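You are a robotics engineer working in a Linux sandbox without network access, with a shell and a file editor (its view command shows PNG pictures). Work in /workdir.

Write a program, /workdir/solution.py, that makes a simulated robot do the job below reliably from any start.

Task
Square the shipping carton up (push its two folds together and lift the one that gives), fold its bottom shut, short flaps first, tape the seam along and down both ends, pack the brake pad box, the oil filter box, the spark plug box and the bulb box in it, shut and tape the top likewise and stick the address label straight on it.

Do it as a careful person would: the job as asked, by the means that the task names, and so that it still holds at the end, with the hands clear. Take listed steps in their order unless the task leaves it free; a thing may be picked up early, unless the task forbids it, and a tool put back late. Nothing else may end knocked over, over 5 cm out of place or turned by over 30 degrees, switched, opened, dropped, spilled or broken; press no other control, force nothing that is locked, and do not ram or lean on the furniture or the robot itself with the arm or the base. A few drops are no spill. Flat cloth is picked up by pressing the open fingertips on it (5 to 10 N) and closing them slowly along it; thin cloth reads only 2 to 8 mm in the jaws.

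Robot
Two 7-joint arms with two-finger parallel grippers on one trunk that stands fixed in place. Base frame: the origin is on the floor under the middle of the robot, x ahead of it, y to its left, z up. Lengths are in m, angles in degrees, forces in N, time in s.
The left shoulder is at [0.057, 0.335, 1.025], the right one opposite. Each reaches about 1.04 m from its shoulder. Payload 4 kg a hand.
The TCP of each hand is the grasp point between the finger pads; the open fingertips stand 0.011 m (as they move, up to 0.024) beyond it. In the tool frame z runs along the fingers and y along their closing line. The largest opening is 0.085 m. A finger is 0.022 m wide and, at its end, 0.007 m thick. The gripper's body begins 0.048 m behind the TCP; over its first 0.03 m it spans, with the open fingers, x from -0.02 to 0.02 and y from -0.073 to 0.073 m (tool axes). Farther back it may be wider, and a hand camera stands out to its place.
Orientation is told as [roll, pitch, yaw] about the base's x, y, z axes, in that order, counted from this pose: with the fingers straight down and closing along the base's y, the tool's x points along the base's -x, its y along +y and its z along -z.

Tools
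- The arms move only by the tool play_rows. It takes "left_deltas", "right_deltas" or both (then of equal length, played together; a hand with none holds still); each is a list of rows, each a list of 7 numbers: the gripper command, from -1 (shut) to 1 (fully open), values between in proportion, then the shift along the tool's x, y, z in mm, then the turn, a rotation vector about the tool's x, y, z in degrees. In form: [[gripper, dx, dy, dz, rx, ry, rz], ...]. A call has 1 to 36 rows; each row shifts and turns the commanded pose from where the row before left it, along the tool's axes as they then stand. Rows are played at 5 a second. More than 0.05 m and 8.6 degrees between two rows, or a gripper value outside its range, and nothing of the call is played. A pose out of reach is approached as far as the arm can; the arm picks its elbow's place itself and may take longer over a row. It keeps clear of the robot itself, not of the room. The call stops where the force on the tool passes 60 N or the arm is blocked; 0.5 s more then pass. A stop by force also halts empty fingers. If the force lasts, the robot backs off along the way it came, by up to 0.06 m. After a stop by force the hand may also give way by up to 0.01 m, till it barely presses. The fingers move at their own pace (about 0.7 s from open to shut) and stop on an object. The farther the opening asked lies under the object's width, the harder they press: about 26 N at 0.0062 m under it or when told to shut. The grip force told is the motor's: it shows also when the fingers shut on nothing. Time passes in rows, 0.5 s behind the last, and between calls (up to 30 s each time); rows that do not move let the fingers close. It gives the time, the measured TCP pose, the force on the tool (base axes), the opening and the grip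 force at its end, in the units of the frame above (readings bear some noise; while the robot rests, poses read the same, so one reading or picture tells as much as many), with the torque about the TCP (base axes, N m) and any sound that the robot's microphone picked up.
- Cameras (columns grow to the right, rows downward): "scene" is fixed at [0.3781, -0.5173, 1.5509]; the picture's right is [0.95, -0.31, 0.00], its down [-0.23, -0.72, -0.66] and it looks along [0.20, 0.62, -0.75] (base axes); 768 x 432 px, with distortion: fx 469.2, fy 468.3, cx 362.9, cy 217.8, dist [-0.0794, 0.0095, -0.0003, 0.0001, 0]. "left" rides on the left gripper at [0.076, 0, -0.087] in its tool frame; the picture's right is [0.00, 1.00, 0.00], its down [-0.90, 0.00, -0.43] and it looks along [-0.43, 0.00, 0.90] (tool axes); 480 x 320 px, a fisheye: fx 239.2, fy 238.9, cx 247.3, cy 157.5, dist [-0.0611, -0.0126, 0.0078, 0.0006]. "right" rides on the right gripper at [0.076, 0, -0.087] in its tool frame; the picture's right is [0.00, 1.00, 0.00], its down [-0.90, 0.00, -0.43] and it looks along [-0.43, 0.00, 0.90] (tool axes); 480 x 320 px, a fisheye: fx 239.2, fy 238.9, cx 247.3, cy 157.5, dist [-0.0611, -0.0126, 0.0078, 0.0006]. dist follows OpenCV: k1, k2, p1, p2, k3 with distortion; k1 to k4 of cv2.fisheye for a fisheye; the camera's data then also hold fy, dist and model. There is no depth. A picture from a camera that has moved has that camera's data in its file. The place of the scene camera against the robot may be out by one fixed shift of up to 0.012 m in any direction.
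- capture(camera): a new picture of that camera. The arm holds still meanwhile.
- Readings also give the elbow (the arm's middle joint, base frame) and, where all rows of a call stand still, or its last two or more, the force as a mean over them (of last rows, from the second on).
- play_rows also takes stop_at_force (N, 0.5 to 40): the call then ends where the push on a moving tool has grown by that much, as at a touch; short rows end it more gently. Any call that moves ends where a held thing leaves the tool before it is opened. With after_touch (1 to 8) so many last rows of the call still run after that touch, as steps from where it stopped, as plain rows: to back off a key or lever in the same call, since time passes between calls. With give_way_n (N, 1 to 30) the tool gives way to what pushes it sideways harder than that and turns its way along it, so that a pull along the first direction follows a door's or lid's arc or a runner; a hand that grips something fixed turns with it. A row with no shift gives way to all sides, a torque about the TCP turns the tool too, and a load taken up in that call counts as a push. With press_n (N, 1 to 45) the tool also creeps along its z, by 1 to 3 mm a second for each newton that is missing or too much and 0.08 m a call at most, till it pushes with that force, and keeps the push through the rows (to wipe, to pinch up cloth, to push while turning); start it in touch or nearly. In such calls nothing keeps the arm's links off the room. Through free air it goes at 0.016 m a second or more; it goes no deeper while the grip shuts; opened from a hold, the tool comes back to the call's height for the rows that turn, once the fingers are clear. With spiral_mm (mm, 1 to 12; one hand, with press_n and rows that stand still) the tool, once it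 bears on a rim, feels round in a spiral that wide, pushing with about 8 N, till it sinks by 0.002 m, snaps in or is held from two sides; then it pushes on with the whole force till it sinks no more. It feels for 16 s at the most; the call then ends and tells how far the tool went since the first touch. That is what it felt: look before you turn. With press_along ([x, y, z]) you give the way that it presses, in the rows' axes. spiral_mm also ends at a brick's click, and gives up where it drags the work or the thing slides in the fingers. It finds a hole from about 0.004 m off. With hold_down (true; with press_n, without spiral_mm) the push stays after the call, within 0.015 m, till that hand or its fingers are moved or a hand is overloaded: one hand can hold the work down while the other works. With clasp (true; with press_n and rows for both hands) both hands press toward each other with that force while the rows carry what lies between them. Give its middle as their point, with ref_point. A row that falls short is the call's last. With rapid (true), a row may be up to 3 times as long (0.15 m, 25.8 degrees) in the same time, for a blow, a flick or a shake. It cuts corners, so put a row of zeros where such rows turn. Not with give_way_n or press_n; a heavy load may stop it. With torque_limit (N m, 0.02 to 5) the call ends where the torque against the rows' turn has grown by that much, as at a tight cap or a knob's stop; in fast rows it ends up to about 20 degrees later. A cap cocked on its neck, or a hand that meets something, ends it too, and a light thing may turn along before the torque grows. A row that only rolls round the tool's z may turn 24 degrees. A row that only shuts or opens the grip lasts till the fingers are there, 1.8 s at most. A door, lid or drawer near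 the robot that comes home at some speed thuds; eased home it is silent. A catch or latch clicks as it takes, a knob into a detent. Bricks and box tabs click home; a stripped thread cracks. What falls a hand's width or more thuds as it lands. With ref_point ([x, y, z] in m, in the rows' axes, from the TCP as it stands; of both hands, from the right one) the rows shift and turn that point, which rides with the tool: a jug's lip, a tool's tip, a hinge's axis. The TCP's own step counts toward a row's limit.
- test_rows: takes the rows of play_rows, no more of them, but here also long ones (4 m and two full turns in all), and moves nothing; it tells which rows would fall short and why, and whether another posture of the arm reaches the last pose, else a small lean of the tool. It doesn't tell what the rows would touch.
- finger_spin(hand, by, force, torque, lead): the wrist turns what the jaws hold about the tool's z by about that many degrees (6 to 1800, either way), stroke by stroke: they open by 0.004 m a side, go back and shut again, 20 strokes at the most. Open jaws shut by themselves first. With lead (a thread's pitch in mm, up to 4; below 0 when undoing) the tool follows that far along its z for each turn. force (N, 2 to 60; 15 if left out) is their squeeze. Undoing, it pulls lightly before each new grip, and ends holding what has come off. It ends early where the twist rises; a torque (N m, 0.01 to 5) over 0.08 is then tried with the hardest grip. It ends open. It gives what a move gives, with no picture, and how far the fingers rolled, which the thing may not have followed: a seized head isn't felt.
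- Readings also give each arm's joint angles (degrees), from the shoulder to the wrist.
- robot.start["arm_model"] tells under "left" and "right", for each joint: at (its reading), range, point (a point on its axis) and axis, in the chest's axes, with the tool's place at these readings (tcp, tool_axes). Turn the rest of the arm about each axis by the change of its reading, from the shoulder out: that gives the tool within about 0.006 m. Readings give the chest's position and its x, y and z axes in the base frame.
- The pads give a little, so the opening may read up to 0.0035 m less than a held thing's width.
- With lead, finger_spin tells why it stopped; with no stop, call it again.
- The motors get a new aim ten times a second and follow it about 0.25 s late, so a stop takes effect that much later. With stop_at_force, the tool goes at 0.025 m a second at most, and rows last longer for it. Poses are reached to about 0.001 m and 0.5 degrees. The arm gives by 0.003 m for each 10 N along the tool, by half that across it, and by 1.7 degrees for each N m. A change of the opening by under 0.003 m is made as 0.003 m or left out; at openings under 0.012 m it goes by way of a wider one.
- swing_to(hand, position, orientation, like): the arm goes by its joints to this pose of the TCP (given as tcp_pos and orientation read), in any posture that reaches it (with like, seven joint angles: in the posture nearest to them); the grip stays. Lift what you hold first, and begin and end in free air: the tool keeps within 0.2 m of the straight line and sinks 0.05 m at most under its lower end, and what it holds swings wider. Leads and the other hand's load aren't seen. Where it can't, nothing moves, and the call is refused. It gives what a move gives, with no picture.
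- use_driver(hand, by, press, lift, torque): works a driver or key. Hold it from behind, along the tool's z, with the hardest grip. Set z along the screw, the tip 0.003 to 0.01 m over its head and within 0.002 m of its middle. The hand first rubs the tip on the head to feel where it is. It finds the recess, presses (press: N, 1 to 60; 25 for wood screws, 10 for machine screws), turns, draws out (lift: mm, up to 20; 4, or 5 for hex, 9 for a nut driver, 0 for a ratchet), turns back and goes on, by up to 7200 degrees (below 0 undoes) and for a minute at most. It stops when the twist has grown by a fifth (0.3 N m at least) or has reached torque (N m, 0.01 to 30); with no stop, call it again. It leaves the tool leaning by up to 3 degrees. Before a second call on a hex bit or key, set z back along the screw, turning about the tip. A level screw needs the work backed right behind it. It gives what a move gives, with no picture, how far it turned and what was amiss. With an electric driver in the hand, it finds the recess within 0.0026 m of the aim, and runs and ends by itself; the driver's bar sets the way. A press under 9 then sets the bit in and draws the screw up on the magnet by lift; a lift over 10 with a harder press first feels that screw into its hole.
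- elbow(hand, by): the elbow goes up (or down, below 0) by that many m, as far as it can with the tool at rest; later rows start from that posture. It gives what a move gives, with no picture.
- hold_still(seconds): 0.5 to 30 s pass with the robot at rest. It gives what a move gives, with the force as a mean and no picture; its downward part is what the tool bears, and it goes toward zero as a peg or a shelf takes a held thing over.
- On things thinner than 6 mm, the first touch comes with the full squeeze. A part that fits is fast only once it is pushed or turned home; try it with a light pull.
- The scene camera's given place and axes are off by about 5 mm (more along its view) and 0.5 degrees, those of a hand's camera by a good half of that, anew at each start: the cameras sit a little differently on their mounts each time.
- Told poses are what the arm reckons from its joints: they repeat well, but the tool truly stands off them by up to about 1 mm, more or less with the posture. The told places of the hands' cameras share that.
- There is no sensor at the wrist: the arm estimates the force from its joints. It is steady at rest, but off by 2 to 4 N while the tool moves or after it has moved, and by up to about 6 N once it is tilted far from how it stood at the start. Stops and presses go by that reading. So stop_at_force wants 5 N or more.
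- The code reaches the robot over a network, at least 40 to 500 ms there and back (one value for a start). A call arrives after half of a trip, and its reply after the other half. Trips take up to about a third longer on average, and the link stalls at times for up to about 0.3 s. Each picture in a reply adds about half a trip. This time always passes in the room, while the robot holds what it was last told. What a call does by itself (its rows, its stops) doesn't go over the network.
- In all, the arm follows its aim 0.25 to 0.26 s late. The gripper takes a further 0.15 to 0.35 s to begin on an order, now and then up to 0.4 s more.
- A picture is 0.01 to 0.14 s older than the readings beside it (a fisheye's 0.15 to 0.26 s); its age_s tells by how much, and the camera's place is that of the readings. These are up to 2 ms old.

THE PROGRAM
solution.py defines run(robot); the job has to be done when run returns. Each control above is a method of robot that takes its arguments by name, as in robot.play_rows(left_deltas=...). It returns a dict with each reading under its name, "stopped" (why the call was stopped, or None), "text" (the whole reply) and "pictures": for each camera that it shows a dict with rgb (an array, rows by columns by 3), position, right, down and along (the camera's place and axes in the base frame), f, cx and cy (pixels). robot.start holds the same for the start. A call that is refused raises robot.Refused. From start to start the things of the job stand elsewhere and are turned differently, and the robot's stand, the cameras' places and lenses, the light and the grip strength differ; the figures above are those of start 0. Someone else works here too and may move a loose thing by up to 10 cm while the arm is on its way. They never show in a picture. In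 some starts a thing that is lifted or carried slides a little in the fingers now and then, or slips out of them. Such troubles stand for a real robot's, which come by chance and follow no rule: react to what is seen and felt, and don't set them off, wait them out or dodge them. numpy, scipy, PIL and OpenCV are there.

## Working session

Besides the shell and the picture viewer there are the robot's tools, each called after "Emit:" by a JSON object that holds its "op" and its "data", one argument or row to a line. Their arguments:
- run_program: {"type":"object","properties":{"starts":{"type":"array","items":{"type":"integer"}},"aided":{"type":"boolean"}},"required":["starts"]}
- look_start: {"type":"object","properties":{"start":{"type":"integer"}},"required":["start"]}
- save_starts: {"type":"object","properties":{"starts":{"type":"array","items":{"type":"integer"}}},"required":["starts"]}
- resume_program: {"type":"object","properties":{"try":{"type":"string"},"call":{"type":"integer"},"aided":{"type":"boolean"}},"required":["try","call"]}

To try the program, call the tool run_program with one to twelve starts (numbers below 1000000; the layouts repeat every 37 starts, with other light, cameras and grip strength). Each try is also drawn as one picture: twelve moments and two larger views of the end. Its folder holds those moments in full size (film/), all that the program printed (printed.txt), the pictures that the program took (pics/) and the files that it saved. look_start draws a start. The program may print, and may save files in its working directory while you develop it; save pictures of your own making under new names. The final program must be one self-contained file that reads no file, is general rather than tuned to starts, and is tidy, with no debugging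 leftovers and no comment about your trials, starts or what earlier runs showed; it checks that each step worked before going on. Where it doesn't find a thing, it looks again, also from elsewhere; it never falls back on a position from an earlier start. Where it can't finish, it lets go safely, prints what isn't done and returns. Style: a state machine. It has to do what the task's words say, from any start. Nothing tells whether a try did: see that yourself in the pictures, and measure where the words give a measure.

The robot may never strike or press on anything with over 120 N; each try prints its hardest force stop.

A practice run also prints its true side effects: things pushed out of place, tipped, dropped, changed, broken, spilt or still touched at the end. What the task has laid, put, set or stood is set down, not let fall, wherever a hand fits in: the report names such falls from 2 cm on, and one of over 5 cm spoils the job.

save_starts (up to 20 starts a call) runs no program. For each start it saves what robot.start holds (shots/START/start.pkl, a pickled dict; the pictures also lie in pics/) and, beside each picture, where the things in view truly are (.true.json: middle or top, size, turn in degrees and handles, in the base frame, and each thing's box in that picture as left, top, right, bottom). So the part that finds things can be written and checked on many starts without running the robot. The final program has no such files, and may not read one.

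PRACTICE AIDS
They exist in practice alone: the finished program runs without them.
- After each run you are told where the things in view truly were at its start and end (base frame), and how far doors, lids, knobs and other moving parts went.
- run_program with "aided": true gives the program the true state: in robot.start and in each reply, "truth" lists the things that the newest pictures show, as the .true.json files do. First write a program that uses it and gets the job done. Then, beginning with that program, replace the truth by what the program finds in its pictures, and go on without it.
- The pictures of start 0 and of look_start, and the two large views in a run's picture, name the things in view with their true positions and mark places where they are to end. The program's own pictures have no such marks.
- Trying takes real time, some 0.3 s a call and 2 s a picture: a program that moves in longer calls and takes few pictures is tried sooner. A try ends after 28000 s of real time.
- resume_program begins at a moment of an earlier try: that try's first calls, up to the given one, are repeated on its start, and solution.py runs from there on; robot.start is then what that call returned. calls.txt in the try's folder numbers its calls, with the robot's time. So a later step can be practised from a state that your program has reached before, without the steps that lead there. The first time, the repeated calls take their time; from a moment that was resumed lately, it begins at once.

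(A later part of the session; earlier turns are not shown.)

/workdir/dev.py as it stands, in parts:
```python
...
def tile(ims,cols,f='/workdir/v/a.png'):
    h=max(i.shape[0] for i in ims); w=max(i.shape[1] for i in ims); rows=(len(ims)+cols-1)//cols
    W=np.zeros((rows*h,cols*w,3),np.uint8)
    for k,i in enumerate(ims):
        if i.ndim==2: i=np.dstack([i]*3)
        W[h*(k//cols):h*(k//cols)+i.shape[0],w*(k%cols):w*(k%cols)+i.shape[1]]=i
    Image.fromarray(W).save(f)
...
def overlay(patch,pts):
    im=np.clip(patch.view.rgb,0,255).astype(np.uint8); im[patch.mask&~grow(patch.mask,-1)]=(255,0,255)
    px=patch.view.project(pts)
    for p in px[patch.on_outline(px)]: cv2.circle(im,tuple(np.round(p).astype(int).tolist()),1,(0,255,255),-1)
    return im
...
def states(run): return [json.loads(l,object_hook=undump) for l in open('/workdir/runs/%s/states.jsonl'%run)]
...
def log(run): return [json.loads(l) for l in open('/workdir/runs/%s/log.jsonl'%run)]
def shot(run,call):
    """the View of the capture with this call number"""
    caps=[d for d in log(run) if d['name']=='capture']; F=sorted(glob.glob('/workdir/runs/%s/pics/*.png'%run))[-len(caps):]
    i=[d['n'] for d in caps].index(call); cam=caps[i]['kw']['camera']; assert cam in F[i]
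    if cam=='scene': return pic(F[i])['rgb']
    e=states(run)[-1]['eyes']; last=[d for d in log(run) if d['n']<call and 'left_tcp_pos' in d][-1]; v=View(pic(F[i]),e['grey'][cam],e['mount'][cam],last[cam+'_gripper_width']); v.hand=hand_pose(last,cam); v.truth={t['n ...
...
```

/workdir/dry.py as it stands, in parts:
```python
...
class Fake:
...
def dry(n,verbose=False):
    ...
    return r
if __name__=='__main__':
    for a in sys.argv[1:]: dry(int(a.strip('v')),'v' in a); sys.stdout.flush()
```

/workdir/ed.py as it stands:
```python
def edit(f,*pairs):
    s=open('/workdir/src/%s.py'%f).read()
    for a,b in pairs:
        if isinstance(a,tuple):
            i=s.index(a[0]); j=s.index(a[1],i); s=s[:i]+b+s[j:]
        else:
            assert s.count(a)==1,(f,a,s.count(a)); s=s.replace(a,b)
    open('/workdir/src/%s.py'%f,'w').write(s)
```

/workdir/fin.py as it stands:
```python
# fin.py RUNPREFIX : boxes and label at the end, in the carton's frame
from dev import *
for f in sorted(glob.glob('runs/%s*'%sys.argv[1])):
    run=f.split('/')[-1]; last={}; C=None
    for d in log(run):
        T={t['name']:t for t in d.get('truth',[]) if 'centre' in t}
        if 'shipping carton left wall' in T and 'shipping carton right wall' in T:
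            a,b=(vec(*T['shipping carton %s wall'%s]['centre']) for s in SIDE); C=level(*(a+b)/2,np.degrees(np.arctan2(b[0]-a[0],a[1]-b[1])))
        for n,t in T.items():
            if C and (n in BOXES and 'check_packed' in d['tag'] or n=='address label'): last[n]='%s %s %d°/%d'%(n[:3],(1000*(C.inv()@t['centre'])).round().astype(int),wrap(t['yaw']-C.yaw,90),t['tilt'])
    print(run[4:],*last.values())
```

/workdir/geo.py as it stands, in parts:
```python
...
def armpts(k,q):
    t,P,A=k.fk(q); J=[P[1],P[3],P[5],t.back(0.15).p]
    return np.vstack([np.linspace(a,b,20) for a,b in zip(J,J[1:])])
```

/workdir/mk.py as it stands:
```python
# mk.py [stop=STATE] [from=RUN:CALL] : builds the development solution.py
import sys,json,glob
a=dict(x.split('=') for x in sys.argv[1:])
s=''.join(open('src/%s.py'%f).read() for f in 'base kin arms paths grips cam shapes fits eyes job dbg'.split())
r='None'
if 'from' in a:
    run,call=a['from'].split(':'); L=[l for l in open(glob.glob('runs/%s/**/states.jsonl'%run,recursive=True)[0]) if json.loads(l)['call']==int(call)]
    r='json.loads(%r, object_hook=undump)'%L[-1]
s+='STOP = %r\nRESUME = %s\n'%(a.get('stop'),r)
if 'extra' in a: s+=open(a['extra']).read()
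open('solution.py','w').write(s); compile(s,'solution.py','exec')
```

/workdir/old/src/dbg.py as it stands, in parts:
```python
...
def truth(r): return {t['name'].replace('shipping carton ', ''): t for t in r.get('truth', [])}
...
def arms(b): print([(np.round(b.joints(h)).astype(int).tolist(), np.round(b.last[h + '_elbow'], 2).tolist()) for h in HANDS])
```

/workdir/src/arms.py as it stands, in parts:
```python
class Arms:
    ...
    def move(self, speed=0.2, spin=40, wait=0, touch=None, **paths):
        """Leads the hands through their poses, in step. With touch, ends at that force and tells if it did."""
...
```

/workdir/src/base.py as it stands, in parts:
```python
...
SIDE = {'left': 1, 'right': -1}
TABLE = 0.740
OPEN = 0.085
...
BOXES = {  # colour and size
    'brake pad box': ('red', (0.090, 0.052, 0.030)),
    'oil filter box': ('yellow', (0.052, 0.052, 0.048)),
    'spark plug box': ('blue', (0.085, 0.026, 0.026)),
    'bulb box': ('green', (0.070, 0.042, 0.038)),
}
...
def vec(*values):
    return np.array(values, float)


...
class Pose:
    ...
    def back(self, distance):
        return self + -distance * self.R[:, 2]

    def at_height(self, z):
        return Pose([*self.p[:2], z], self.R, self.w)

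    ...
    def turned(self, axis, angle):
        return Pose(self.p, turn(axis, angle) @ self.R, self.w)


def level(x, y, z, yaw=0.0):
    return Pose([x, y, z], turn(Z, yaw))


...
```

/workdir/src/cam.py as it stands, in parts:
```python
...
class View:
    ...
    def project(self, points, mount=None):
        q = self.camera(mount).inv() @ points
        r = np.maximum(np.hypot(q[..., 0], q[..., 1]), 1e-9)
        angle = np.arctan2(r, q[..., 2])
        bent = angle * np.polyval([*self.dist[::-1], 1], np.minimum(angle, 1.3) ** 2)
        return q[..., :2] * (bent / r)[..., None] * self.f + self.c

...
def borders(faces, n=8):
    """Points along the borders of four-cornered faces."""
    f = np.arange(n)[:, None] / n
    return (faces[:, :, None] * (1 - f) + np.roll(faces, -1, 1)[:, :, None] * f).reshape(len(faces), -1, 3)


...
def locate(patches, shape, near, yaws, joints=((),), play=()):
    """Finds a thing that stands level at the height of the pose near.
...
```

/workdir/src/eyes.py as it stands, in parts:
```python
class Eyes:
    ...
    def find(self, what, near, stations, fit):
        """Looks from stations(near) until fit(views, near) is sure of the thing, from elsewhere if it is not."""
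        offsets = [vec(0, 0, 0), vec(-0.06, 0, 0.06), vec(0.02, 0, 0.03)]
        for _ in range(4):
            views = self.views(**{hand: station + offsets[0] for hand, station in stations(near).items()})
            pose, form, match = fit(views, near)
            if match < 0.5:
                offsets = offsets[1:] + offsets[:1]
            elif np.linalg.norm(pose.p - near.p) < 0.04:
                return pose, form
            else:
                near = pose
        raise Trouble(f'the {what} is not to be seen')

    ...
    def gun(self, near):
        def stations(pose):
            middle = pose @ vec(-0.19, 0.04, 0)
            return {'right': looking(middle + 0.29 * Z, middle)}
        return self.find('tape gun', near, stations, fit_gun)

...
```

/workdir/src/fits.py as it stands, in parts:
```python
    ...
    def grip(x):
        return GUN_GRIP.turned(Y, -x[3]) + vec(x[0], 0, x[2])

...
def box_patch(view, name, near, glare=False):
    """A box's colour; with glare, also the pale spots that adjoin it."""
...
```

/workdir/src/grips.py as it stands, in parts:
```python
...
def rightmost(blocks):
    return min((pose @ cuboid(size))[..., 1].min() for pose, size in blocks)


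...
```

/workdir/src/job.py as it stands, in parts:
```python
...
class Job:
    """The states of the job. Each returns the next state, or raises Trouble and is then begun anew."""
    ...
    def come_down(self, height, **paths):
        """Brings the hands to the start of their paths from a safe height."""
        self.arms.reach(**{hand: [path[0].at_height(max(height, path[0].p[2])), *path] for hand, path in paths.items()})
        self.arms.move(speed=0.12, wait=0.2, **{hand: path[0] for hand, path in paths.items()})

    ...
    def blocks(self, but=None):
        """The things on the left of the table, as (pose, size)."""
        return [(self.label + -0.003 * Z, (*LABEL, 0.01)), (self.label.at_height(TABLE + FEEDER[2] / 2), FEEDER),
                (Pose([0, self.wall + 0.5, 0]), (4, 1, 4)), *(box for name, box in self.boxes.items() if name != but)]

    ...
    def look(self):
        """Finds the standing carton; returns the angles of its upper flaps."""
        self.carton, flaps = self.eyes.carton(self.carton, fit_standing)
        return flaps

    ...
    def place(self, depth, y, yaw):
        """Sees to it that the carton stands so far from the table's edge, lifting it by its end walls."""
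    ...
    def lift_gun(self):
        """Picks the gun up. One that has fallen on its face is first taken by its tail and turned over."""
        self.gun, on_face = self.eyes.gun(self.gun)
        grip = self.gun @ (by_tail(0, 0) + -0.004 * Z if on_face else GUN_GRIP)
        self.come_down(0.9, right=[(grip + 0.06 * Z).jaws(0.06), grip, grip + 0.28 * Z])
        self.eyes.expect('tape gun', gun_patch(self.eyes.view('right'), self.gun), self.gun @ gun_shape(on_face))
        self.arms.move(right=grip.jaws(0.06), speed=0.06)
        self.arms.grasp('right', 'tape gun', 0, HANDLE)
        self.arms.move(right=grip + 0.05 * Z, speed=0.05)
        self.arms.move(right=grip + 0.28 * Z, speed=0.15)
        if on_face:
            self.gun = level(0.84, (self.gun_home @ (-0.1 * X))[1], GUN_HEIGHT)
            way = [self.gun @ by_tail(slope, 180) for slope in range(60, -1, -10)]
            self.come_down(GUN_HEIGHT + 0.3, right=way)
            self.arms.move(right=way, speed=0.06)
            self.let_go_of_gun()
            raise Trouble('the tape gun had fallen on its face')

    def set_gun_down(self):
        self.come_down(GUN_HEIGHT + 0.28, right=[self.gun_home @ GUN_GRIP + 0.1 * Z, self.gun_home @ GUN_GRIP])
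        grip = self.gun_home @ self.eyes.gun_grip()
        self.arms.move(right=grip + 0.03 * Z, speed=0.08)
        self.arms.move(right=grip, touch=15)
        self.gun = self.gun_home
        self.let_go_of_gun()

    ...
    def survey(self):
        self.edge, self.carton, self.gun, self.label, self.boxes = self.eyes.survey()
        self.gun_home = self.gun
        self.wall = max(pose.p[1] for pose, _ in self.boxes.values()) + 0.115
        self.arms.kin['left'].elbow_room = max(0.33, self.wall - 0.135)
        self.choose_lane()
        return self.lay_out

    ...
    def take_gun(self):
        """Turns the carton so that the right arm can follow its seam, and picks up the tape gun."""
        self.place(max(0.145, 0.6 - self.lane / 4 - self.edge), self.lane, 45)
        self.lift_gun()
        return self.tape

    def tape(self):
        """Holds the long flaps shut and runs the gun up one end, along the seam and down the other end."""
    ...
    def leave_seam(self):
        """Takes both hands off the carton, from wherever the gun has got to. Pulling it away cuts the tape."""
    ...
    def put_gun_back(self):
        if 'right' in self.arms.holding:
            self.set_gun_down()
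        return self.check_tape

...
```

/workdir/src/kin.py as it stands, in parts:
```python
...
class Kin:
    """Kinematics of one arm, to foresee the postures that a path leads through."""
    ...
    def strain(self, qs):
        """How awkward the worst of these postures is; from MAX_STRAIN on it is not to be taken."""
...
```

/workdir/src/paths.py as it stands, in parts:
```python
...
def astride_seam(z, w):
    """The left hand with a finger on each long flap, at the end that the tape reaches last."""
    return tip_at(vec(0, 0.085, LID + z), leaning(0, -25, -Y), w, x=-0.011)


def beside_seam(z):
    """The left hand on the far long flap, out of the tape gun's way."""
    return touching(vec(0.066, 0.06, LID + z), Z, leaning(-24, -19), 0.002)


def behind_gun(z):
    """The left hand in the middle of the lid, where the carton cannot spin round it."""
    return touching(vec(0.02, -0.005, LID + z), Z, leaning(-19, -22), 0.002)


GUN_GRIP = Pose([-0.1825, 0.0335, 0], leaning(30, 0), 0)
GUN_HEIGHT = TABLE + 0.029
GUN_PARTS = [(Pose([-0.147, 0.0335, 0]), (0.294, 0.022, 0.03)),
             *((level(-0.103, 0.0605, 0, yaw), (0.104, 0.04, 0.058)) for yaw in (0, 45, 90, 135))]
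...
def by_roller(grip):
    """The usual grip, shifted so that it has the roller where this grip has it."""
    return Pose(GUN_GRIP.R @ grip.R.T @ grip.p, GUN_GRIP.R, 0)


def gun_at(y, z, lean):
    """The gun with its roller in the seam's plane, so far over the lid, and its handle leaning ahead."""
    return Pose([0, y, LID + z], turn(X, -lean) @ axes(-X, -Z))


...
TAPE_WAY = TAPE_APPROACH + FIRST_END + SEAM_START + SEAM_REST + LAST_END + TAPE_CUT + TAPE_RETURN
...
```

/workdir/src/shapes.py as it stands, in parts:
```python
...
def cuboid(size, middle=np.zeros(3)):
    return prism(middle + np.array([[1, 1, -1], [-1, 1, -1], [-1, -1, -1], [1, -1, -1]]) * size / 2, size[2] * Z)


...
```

```bash
cd /workdir && cat > t7.py <<'E'
import dry
from dry import *
def one(x,lane,yaw,z,droop,n=12,edge=0.425):
    dry.N=str(n); os.environ['DROOP']=str(droop); r=Fake(n); r.swings=[]; job=r.job=Job(r); job.survey()
    job.edge=edge; job.lane=lane; job.carton=level(edge+0.11,lane,z); job.eyes.flaps=(50,90,50,90); job.gun=job.gun_home=level(0.8,lane-0.33,GUN_HEIGHT)
    job.look(); r.log=[]; r.swings=[]
    try:
        job.place(x-edge,lane,yaw); job.lift_gun(); job.tape(); job.leave_seam(); job.put_gun_back(); job.place(0.12,lane,0)
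    except Trouble as e: return 'FAIL '+str(e)[-18:]
    k=job.arms.kin; sl=sr=0; aa=9; j4=0; wall=0
    for tag,q,P,sw,_ in r.log[::3]:
        A={h:armpts(k[h],q[h]) for h in SIDE}; A2={h:np.vstack([A[h],np.linspace(P[h].back(0.15).p,P[h].back(0.05).p,5)]) for h in SIDE}
        aa=min(aa,cKDTree(A2['left']).query(A2['right'])[0].min()); sl=max(sl,k['left'].strain([q['left']])); sr=max(sr,k['right'].strain([q['right']])); j4=max(j4,q['right'][3]); wall=max(wall,A['left'][:,1].max()+0.05)
    return '%4.1f %4.1f %3.0f %3.0f s%d'%(sl,sr,1000*aa,j4,len(r.swings))
if __name__=='__main__':
    for x,lane,yaw in eval(sys.argv[1]):
        print(x,lane,yaw,' | '.join(one(x,lane,yaw,z,d) for z in (0.864,0.79) for d in (0,16)),flush=True)
E
(timeout 560 python3 t7.py "[(.64,-.17,30),(.64,-.17,36),(.67,-.17,36),(.64,-.1,36),(.64,-.1,42),(.62,-.1,38),(.68,-.1,40)]" > d1.txt &); timeout 560 python3 t7.py "[(.6,0,45),(.62,0,45),(.62,0,50),(.64,0,48),(.62,-.05,42),(.64,-.05,45),(.68,-.03,45)]" > d2.txt; sleep 10; cat d1.txt d2.txt
```

```text
Traceback (most recent call last):
  File "/workdir/t7.py", line 17, in <module>
    print(x,lane,yaw,' | '.join(one(x,lane,yaw,z,d) for z in (0.864,0.79) for d in (0,16)),flush=True)
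                     ~~~~~~~~~~^^^^^^^^^^^^^^^^^^^^^^^^^^^^^^^^^^^^^^^^^^^^^^^^^^^^^^^^^^^
  File "/workdir/t7.py", line 17, in <genexpr>
    print(x,lane,yaw,' | '.join(one(x,lane,yaw,z,d) for z in (0.864,0.79) for d in (0,16)),flush=True)
                                ~~~^^^^^^^^^^^^^^^^
  File "/workdir/t7.py", line 4, in one
    dry.N=str(n); os.environ['DROOP']=str(droop); r=Fake(n); r.swings=[]; job=r.job=Job(r); job.survey()
                                                                                            ~~~~~~~~~~^^
  File "<string>", line 166, in survey
  File "<string>", line 14, in survey
NameError: name 'N' is not defined
Traceback (most recent call last):
  File "/workdir/t7.py", line 17, in <module>
    print(x,lane,yaw,' | '.join(one(x,lane,yaw,z,d) for z in (0.864,0.79) for d in (0,16)),flush=True)
                     ~~~~~~~~~~^^^^^^^^^^^^^^^^^^^^^^^^^^^^^^^^^^^^^^^^^^^^^^^^^^^^^^^^^^^
  File "/workdir/t7.py", line 17, in <genexpr>
    print(x,lane,yaw,' | '.join(one(x,lane,yaw,z,d) for z in (0.864,0.79) for d in (0,16)),flush=True)
                                ~~~^^^^^^^^^^^^^^^^
  File "/workdir/t7.py", line 4, in one
    dry.N=str(n); os.environ['DROOP']=str(droop); r=Fake(n); r.swings=[]; job=r.job=Job(r); job.survey()
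                                                                                            ~~~~~~~~~~^^
  File "<string>", line 166, in survey
  File "<string>", line 14, in survey
NameError: name 'N' is not defined
```

```bash
cd /workdir && sed -i 's/^import dry$/import dry as D/; s/dry.N=/D.N=/' t7.py
(timeout 560 python3 t7.py "[(.64,-.17,30),(.64,-.17,36),(.67,-.17,36),(.64,-.1,36),(.64,-.1,42),(.62,-.1,38),(.68,-.1,40)]" > d1.txt &); timeout 560 python3 t7.py "[(.6,0,45),(.62,0,45),(.62,0,50),(.64,0,48),(.62,-.05,42),(.64,-.05,45),(.68,-.03,45)]" > d2.txt; sleep 10; cat d1.txt d2.txt
```

```text
0.64 -0.17 30 FAIL e left arm's reach | FAIL e left arm's reach | FAIL ot follow its path | FAIL ot follow its path
0.64 -0.17 36  9.7  1.6 144 127 s2 |  3.9 33.7 170 136 s3 |  1.1  1.1 169 131 s4 |  1.1  5.8 197 140 s4
0.67 -0.17 36 FAIL e left arm's reach | FAIL e left arm's reach | FAIL ot follow its path | FAIL ot follow its path
0.64 -0.1 36  9.6  5.0 142 117 s3 |  9.6  2.9 169 126 s3 |  0.7  1.4 174 123 s3 |  0.7  1.8 210 132 s2
0.64 -0.1 42  0.9  2.1 171 126 s2 |  0.9  3.3 198 133 s3 |  0.7  1.4 174 128 s3 |  0.7  2.0 218 137 s2
0.62 -0.1 38  1.5  4.7 163 121 s3 | FAIL fake: out of reach |  0.6  1.6 174 127 s3 |  0.6  2.4 218 135 s2
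0.68 -0.1 40 FAIL ot follow its path | FAIL ot follow its path |  0.8  1.9 174 121 s3 |  0.9  1.4 203 130 s3
0.6 0 45  1.9  5.0 141 116 s3 |  1.9  5.6 177 128 s3 |  0.6  1.9 174 121 s3 |  0.6  1.8 215 130 s3
0.62 0 45  4.4  4.2 137 115 s3 |  4.4  2.7 170 128 s3 |  0.6  1.7 174 118 s3 |  0.6  1.8 211 128 s3
0.62 0 50  0.9  1.6 165 120 s2 |  0.9  1.3 194 129 s3 |  0.6  2.1 174 123 s3 |  0.6  1.7 218 132 s3
0.64 0 48  4.1  3.4 146 117 s3 |  4.1  1.5 180 128 s3 |  0.7  2.2 174 119 s3 |  0.7  1.5 218 129 s3
0.62 -0.05 42  2.0  4.4 156 118 s3 |  2.0  2.3 185 129 s4 |  0.6  1.6 174 123 s3 |  0.6  1.7 218 132 s2
0.64 -0.05 45  2.0  1.4 162 121 s2 |  2.0  1.6 191 130 s4 |  0.7  2.0 174 123 s3 |  0.7  1.9 218 132 s3
0.68 -0.03 45 15.0  1.5 137 115 s2 | 15.0  1.6 165 129 s3 |  0.7  2.2 174 116 s3 |  0.7  1.2 212 129 s3
```

```bash
cd /workdir && cat > t.py <<'E'
from dev import *
S=states('063_start27'); K={h:Kin(S[0]['model'],h) for h in SIDE}
def D(h,p): return np.linalg.norm(p.back(0.31).p-K[h].points[1])
def m(x,y,yaw):
    hi,lo=level(x,y,0.864,yaw),level(x,y,0.79,yaw)
    l=max(D('left',hi@p) for p in (beside_seam(0.06),behind_gun(0.022),astride_seam(0.09,OPEN)))
    g0,g1=GUN_GRIP,by_roller(GUN_GRIP.turned(Y,-14))
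    rmax=D('right',(lo@gun_at(*TAPE_WAY[0])@g0).at_height(1.17))
    rmin=min(D('right',c@gun_at(*s)@g1) for s in TAPE_WAY for c in (hi,lo))
    return l,rmax,rmin
for y in (-0.15,-0.12,-0.09,-0.06,-0.03,0,0.03):
  for x in (0.6,0.62,0.64,0.66,0.68):
    print(y,x,' | '.join('%d: %3.0f %3.0f %3.0f'%(yaw,*1000*vec(*m(x,y,yaw))) for yaw in (40,45,50,55,60)))
E
python3 t.py
```

```text
-0.15 0.6 40: 678 612 246 | 45: 667 640 225 | 50: 656 667 188 | 55: 646 694 150 | 60: 637 720 117
-0.15 0.62 40: 695 629 259 | 45: 683 657 233 | 50: 672 684 196 | 55: 662 711 160 | 60: 653 737 128
-0.15 0.64 40: 712 645 274 | 45: 700 673 242 | 50: 689 701 204 | 55: 679 728 171 | 60: 669 755 141
-0.15 0.66 40: 729 662 287 | 45: 716 691 251 | 50: 705 719 215 | 55: 695 746 182 | 60: 685 773 156
-0.15 0.68 40: 747 679 298 | 45: 733 708 261 | 50: 722 736 227 | 55: 711 764 196 | 60: 702 791 172
-0.12 0.6 40: 667 604 265 | 45: 653 631 247 | 50: 642 659 216 | 55: 631 686 178 | 60: 622 713 143
-0.12 0.62 40: 685 620 277 | 45: 669 648 260 | 50: 658 676 223 | 55: 648 704 186 | 60: 638 731 153
-0.12 0.64 40: 702 637 291 | 45: 686 666 268 | 50: 675 694 231 | 55: 664 721 196 | 60: 655 749 164
-0.12 0.66 40: 720 654 305 | 45: 703 683 277 | 50: 692 711 240 | 55: 681 739 207 | 60: 671 767 177
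-0.12 0.68 40: 738 672 320 | 45: 720 700 287 | 50: 709 729 251 | 55: 698 757 218 | 60: 688 785 191
-0.09 0.6 40: 658 597 286 | 45: 639 625 266 | 50: 628 652 243 | 55: 618 680 206 | 60: 608 707 170
-0.09 0.62 40: 676 613 297 | 45: 656 642 279 | 50: 645 670 250 | 55: 634 698 213 | 60: 625 725 179
-0.09 0.64 40: 693 630 310 | 45: 674 659 293 | 50: 662 687 259 | 55: 651 716 222 | 60: 641 743 189
-0.09 0.66 40: 711 648 323 | 45: 692 677 303 | 50: 679 705 267 | 55: 668 733 232 | 60: 658 761 200
-0.09 0.68 40: 729 665 338 | 45: 710 694 312 | 50: 697 723 276 | 55: 686 752 243 | 60: 675 779 213
-0.06 0.6 40: 650 591 308 | 45: 631 619 286 | 50: 616 647 269 | 55: 605 675 235 | 60: 595 703 198
-0.06 0.62 40: 668 608 319 | 45: 649 636 299 | 50: 633 665 277 | 55: 622 693 241 | 60: 612 721 205
-0.06 0.64 40: 686 625 331 | 45: 666 654 311 | 50: 650 682 285 | 55: 639 711 249 | 60: 629 739 215
-0.06 0.66 40: 704 642 343 | 45: 684 671 325 | 50: 668 700 294 | 55: 657 729 258 | 60: 646 757 225
-0.06 0.68 40: 722 660 357 | 45: 703 689 338 | 50: 685 718 303 | 55: 674 747 268 | 60: 664 776 236
-0.03 0.6 40: 643 587 329 | 45: 624 615 309 | 50: 605 643 289 | 55: 594 672 263 | 60: 583 700 226
-0.03 0.62 40: 661 604 342 | 45: 642 632 320 | 50: 623 661 302 | 55: 611 690 269 | 60: 601 718 233
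-0.03 0.64 40: 680 621 353 | 45: 660 650 332 | 50: 641 679 312 | 55: 629 708 276 | 60: 618 736 241
-0.03 0.66 40: 698 639 365 | 45: 678 668 345 | 50: 659 697 320 | 55: 646 726 284 | 60: 635 754 251
-0.03 0.68 40: 716 656 377 | 45: 697 685 358 | 50: 677 715 329 | 55: 664 744 293 | 60: 653 773 261
0 0.6 40: 638 584 345 | 45: 619 612 332 | 50: 600 641 311 | 55: 584 669 291 | 60: 573 698 255
0 0.62 40: 656 601 360 | 45: 637 630 342 | 50: 618 659 323 | 55: 601 687 297 | 60: 591 716 261
0 0.64 40: 675 619 375 | 45: 655 647 354 | 50: 636 676 335 | 55: 619 705 304 | 60: 608 734 268
0 0.66 40: 693 636 387 | 45: 673 665 366 | 50: 654 694 347 | 55: 637 724 312 | 60: 626 753 277
0 0.68 40: 712 654 399 | 45: 692 683 379 | 50: 672 712 355 | 55: 655 742 320 | 60: 644 771 287
0.03 0.6 40: 634 583 363 | 45: 615 611 356 | 50: 596 640 334 | 55: 577 669 316 | 60: 564 697 284
0.03 0.62 40: 653 600 377 | 45: 633 629 366 | 50: 614 657 345 | 55: 595 687 325 | 60: 582 715 289
0.03 0.64 40: 671 617 391 | 45: 651 646 377 | 50: 632 675 357 | 55: 613 705 332 | 60: 600 734 296
0.03 0.66 40: 689 635 406 | 45: 670 664 388 | 50: 650 693 369 | 55: 631 723 339 | 60: 618 752 304
0.03 0.68 40: 708 653 422 | 45: 688 682 400 | 50: 669 711 382 | 55: 650 741 347 | 60: 636 770 313
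```

```bash
cd /workdir && python3 - <<'E'
from ed import *
edit('job',('''        """Turns the carton so that the right arm can follow its seam, and picks up the tape gun."""
        self.place(max(0.145, 0.6 - self.lane / 4 - self.edge), self.lane, 45)
''','''        """Moves and turns the carton so that both arms reach all of its seam, and picks up the tape gun."""
        y = max(self.lane, min(-0.03, rightmost(self.blocks()) - 0.21))
        self.place(max(0.125, 0.635 - self.edge), y, np.interp(y, [-0.13, -0.05], [41, 49]))
'''))
E
(timeout 560 python3 t7.py "[(.635,-.15,41),(.635,-.13,41),(.635,-.11,43),(.635,-.09,45),(.66,-.09,45)]" > d1.txt &); timeout 560 python3 t7.py "[(.635,-.07,47),(.635,-.05,49),(.635,-.03,49),(.635,0.0,49),(.66,-.03,49)]" > d2.txt; sleep 5; cat d1.txt d2.txt
cat > t.py <<'E'
from dev import *
ims=[]
for run,n in (('063_start26',281),('063_start36',265),('063_start26',268)):
    v=shot(run,n); t=v.truth['bulb box']; near=level(*t['centre'],t['yaw'])+0.035*X*(n!=268)
    l,w,h=BOXES['bulb box'][1]
    for glare in (False,True):
        p=[box_patch(v,'bulb box',near,glare)]
        for size in ((l,w,h),(l,h,w)):
            pose,_,m=locate(p,lambda:cuboid(size),near.at_height(TABLE+size[2]/2),range(0,180,15)); print(run,glare,size,pose.p.round(4),round(m,2))
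        im=overlay(p[0],borders(level(*t['centre'],t['yaw'])@cuboid((l,w,h)))); c=v.project(vec(*t['centre'])).astype(int); ims.append(cv2.resize(im[c[1]-40:c[1]+40,c[0]-50:c[0]+50],None,fx=3,fy=3,interpolation=0))
tile(ims,4)
E
python3 t.py
```

```text
0.635 -0.15 41  0.8  1.8 170 131 s3 |  0.8  6.2 200 140 s4 |  1.1  1.1 174 134 s4 |  1.1 10.4 217 143 s4
0.635 -0.13 41  0.8  1.8 174 129 s3 |  0.8  5.5 197 137 s4 |  1.2  1.1 174 131 s4 |  1.2  5.9 215 140 s4
0.635 -0.11 43  0.8  1.5 174 128 s3 |  0.8  4.0 205 136 s4 |  1.8  1.4 174 130 s3 |  1.3  4.8 218 139 s2
0.635 -0.09 45  0.9  1.5 174 128 s3 |  0.9  3.6 209 136 s4 |  0.7  1.4 174 130 s3 |  0.7  3.7 218 139 s2
0.635 -0.07 47  0.9  1.6 174 127 s3 |  0.9  2.5 210 136 s3 |  0.7  1.4 174 129 s3 |  0.7  2.8 218 138 s2
0.635 -0.05 49  0.9  1.2 174 126 s3 |  0.9  2.5 216 134 s4 |  0.7  2.2 174 128 s3 |  0.7  2.0 218 137 s3
0.635 -0.03 49  0.9  2.1 173 123 s2 |  0.9  2.3 202 132 s3 |  0.7  2.2 174 125 s3 |  0.7  1.7 218 134 s3
0.635 0.0 49  2.6  1.5 154 118 s2 |  2.6  1.9 183 129 s3 |  0.7  2.3 174 120 s3 |  0.7  1.5 218 129 s3
0.66 -0.03 49  2.7  1.1 166 121 s2 |  2.7  4.5 194 130 s3 |  0.7  1.2 174 122 s3 |  0.7  1.3 218 131 s3
063_start26 False (0.07, 0.042, 0.038) [0.5766 0.3492 0.759 ] 0.87
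063_start26 False (0.07, 0.038, 0.042) [0.5774 0.3487 0.761 ] 0.97
063_start26 True (0.07, 0.042, 0.038) [0.5766 0.3492 0.759 ] 0.87
063_start26 True (0.07, 0.038, 0.042) [0.5774 0.3487 0.761 ] 0.97
063_start36 False (0.07, 0.042, 0.038) [0.5796 0.3335 0.759 ] 0.87
063_start36 False (0.07, 0.038, 0.042) [0.5804 0.3333 0.761 ] 0.92
063_start36 True (0.07, 0.042, 0.038) [0.5796 0.3335 0.759 ] 0.87
063_start36 True (0.07, 0.038, 0.042) [0.5804 0.3333 0.761 ] 0.92
063_start26 False (0.07, 0.042, 0.038) [0.6101 0.342  0.759 ] 0.71
063_start26 False (0.07, 0.038, 0.042) [0.61   0.3412 0.761 ] 0.68
063_start26 True (0.07, 0.042, 0.038) [0.6101 0.342  0.759 ] 0.72
063_start26 True (0.07, 0.038, 0.042) [0.6098 0.3413 0.761 ] 0.69
```

View /workdir/v/a.png

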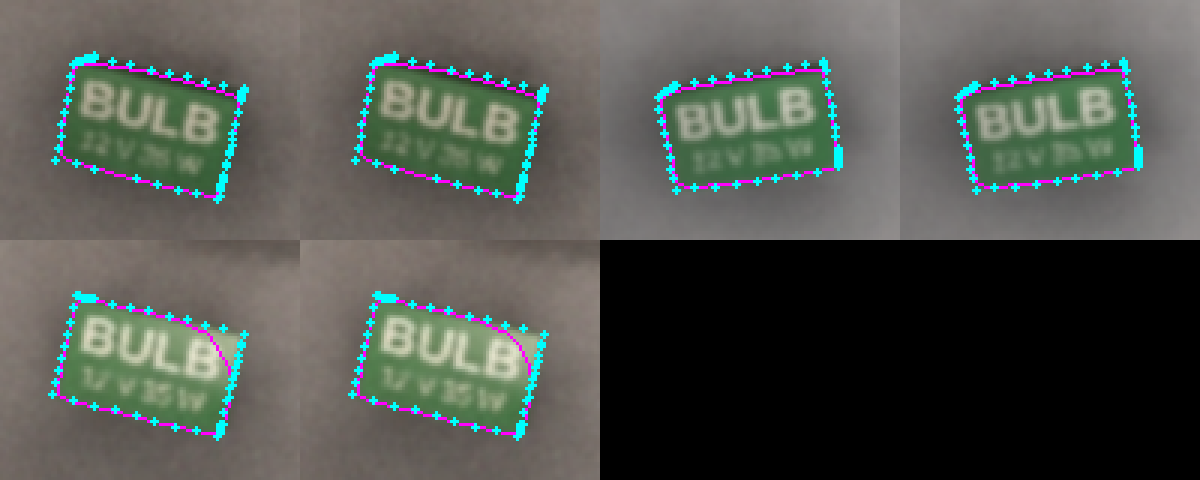

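```bash
cd /workdir && python3 - <<'E'
from ed import *
edit('eyes',("elif np.linalg.norm(pose.p - near.p) < 0.04:","elif np.linalg.norm(pose.p - near.p) < 0.025:"))
E
python3 fin.py 063 | cut -c1-200; (timeout 560 python3 dry.py 0 1 2 3 4 5 6 7 8 9 10 11 12 13 14 15 16 17 18 > d1.txt &) ; timeout 560 python3 dry.py 19 20 21 22 23 24 25 26 27 28 29 30 31 32 33 34 35 36 > d2.txt; sleep 5; cat d1.txt d2.txt | grep -v "^== .* t=7..  swings" | grep -v "Bstand\|label" | cut -c1-120; cat d1.txt d2.txt | grep -c "^=="
```

```text
start18 add [41 -2 50] 0°/0 bra [ 22  61 -28] 1°/0 oil [-34 -16 -20] 0°/5 spa [-40  59 -30] -1°/0 bul [ 32 -65 -24] 0°/0
start21 add [41 -3 50] -1°/0 bra [ 27  56 -28] 0°/0 oil [-30 -14 -20] 0°/4 spa [-39  56 -30] 0°/0 bul [ 29 -67 -24] 0°/0
start24 add [38 -3 50] 0°/0 bra [ 26  57 -28] -2°/0 oil [-32 -17 -20] 1°/5 spa [-41  60 -30] 0°/0 bul [ 38 -67 -24] 0°/0
start25 add [40  1 50] 0°/0 bra [ 27  57 -28] 0°/0 oil [-31 -15 -20] 2°/4 spa [-39  60 -30] -1°/0 bul [ 30 -66 -24] 0°/0
start26 add [39 -3 50] 0°/0 bra [ 26  57 -28] -1°/0 oil [-31 -16 -20] 1°/4 spa [-41  58 -30] -1°/0 bul [ 39 -68 -24] 0°/0
start27 add [375 184 -49] 29°/0
start35 add [40 -4 50] -1°/0 bra [ 26  56 -28] -1°/0 oil [-32 -18 -20] 1°/5 spa [-38  58 -30] -2°/0 bul [ 39 -68 -24] 1°/0
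start36 add [40 -4 50] 0°/0 bra [ 27  57 -28] 0°/0 oil [-30 -14 -20] 0°/4 spa [-39  59 -30] 0°/0 bul [ 37 -64 -24] 0°/0
== 1 t=696  swings 11
   Btape:272/hold_gun_ready:109 str 0.4 0.7 aa 0.360 hh 206 wall 0.110 sw 0.009
== 15 t=695  swings 6
   Bleave_seam:303              str 6.5 1.5 aa 0.173 hh  47 wall 0.085 sw 9.000
   Bleave_seam:305/lead_gun:112 str 6.5 3.8 aa 0.187 hh  53 wall 0.085 sw 9.000
   Bleave_seam:307              str 6.5 0.4 aa 0.491 hh 351 wall 0.085 sw 9.000
   Bput_gun_back:312/set_gun_down:152 str 6.5 0.4 aa 0.491 hh 352 wall 0.085 sw 0.024
   Bput_gun_back:312/set_gun_down:154 str 6.5 0.0 aa 0.662 hh 533 wall 0.085 sw 9.000
   Bput_gun_back:312/set_gun_down:155 str 6.5 0.0 aa 0.671 hh 570 wall 0.085 sw 9.000
   Bput_gun_back:312/set_gun_down:157/let_go_of_gun:160 str 6.5 0.0 aa 0.671 hh 999 wall 0.085 sw 9.000
   Bput_gun_back:312/set_gun_down:157/let_go_of_gun:161 str 6.5 0.0 aa 0.641 hh 999 wall 0.085 sw 9.000
   Bleave_seam:303              str 8.4 1.4 aa 0.170 hh  47 wall 0.064 sw 9.000
   Bleave_seam:305/lead_gun:112 str 8.4 1.7 aa 0.189 hh  50 wall 0.064 sw 9.000
   Bleave_seam:307              str 8.4 0.1 aa 0.491 hh 351 wall 0.064 sw 9.000
   Bput_gun_back:312/set_gun_down:152 str 8.4 0.1 aa 0.499 hh 380 wall 0.064 sw 0.028
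   Bput_gun_back:312/set_gun_down:154 str 8.4 0.0 aa 0.649 hh 548 wall 0.064 sw 9.000
   Bput_gun_back:312/set_gun_down:155 str 8.4 0.0 aa 0.669 hh 584 wall 0.064 sw 9.000
   Bput_gun_back:312/set_gun_down:157/let_go_of_gun:160 str 8.4 0.0 aa 0.669 hh 999 wall 0.064 sw 9.000
   Bput_gun_back:312/set_gun_down:157/let_go_of_gun:161 str 8.4 0.0 aa 0.637 hh 999 wall 0.064 sw 9.000
36
```

```bash
cd /workdir && python3 - <<'E'
from ed import *
edit('job',("grip, grip + 0.28 * Z])","grip, grip.at_height(GUN_ALOFT)])"),("self.arms.move(right=grip + 0.28 * Z, speed=0.15)","self.arms.move(right=grip.at_height(GUN_ALOFT), speed=0.15)"),
("self.come_down(GUN_HEIGHT + 0.3, right=way)","self.come_down(GUN_ALOFT, right=way)"),("self.come_down(GUN_HEIGHT + 0.28, right=","self.come_down(GUN_ALOFT, right="))
edit('paths',("GUN_HEIGHT = TABLE + 0.029\n","GUN_HEIGHT, GUN_ALOFT = TABLE + 0.029, TABLE + 0.34\n"))
E
(timeout 560 python3 dry.py 1 2 3 4 23 > d1.txt &) ; timeout 560 python3 dry.py 28 29 31 34 32 > d2.txt; sleep 5; cat d1.txt d2.txt | grep -v "Bstand\|label" | cut -c1-120; python3 mk.py
```

```text
== 1 t=697  swings 11
== 2 t=730  swings 14
== 3 t=727  swings 16
== 4 t=717  swings 11
== 23 t=724  swings 12
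== 28 t=720  swings 13
== 29 t=725  swings 13
== 31 t=731  swings 18
== 34 t=716  swings 13
== 32 t=723  swings 10
```

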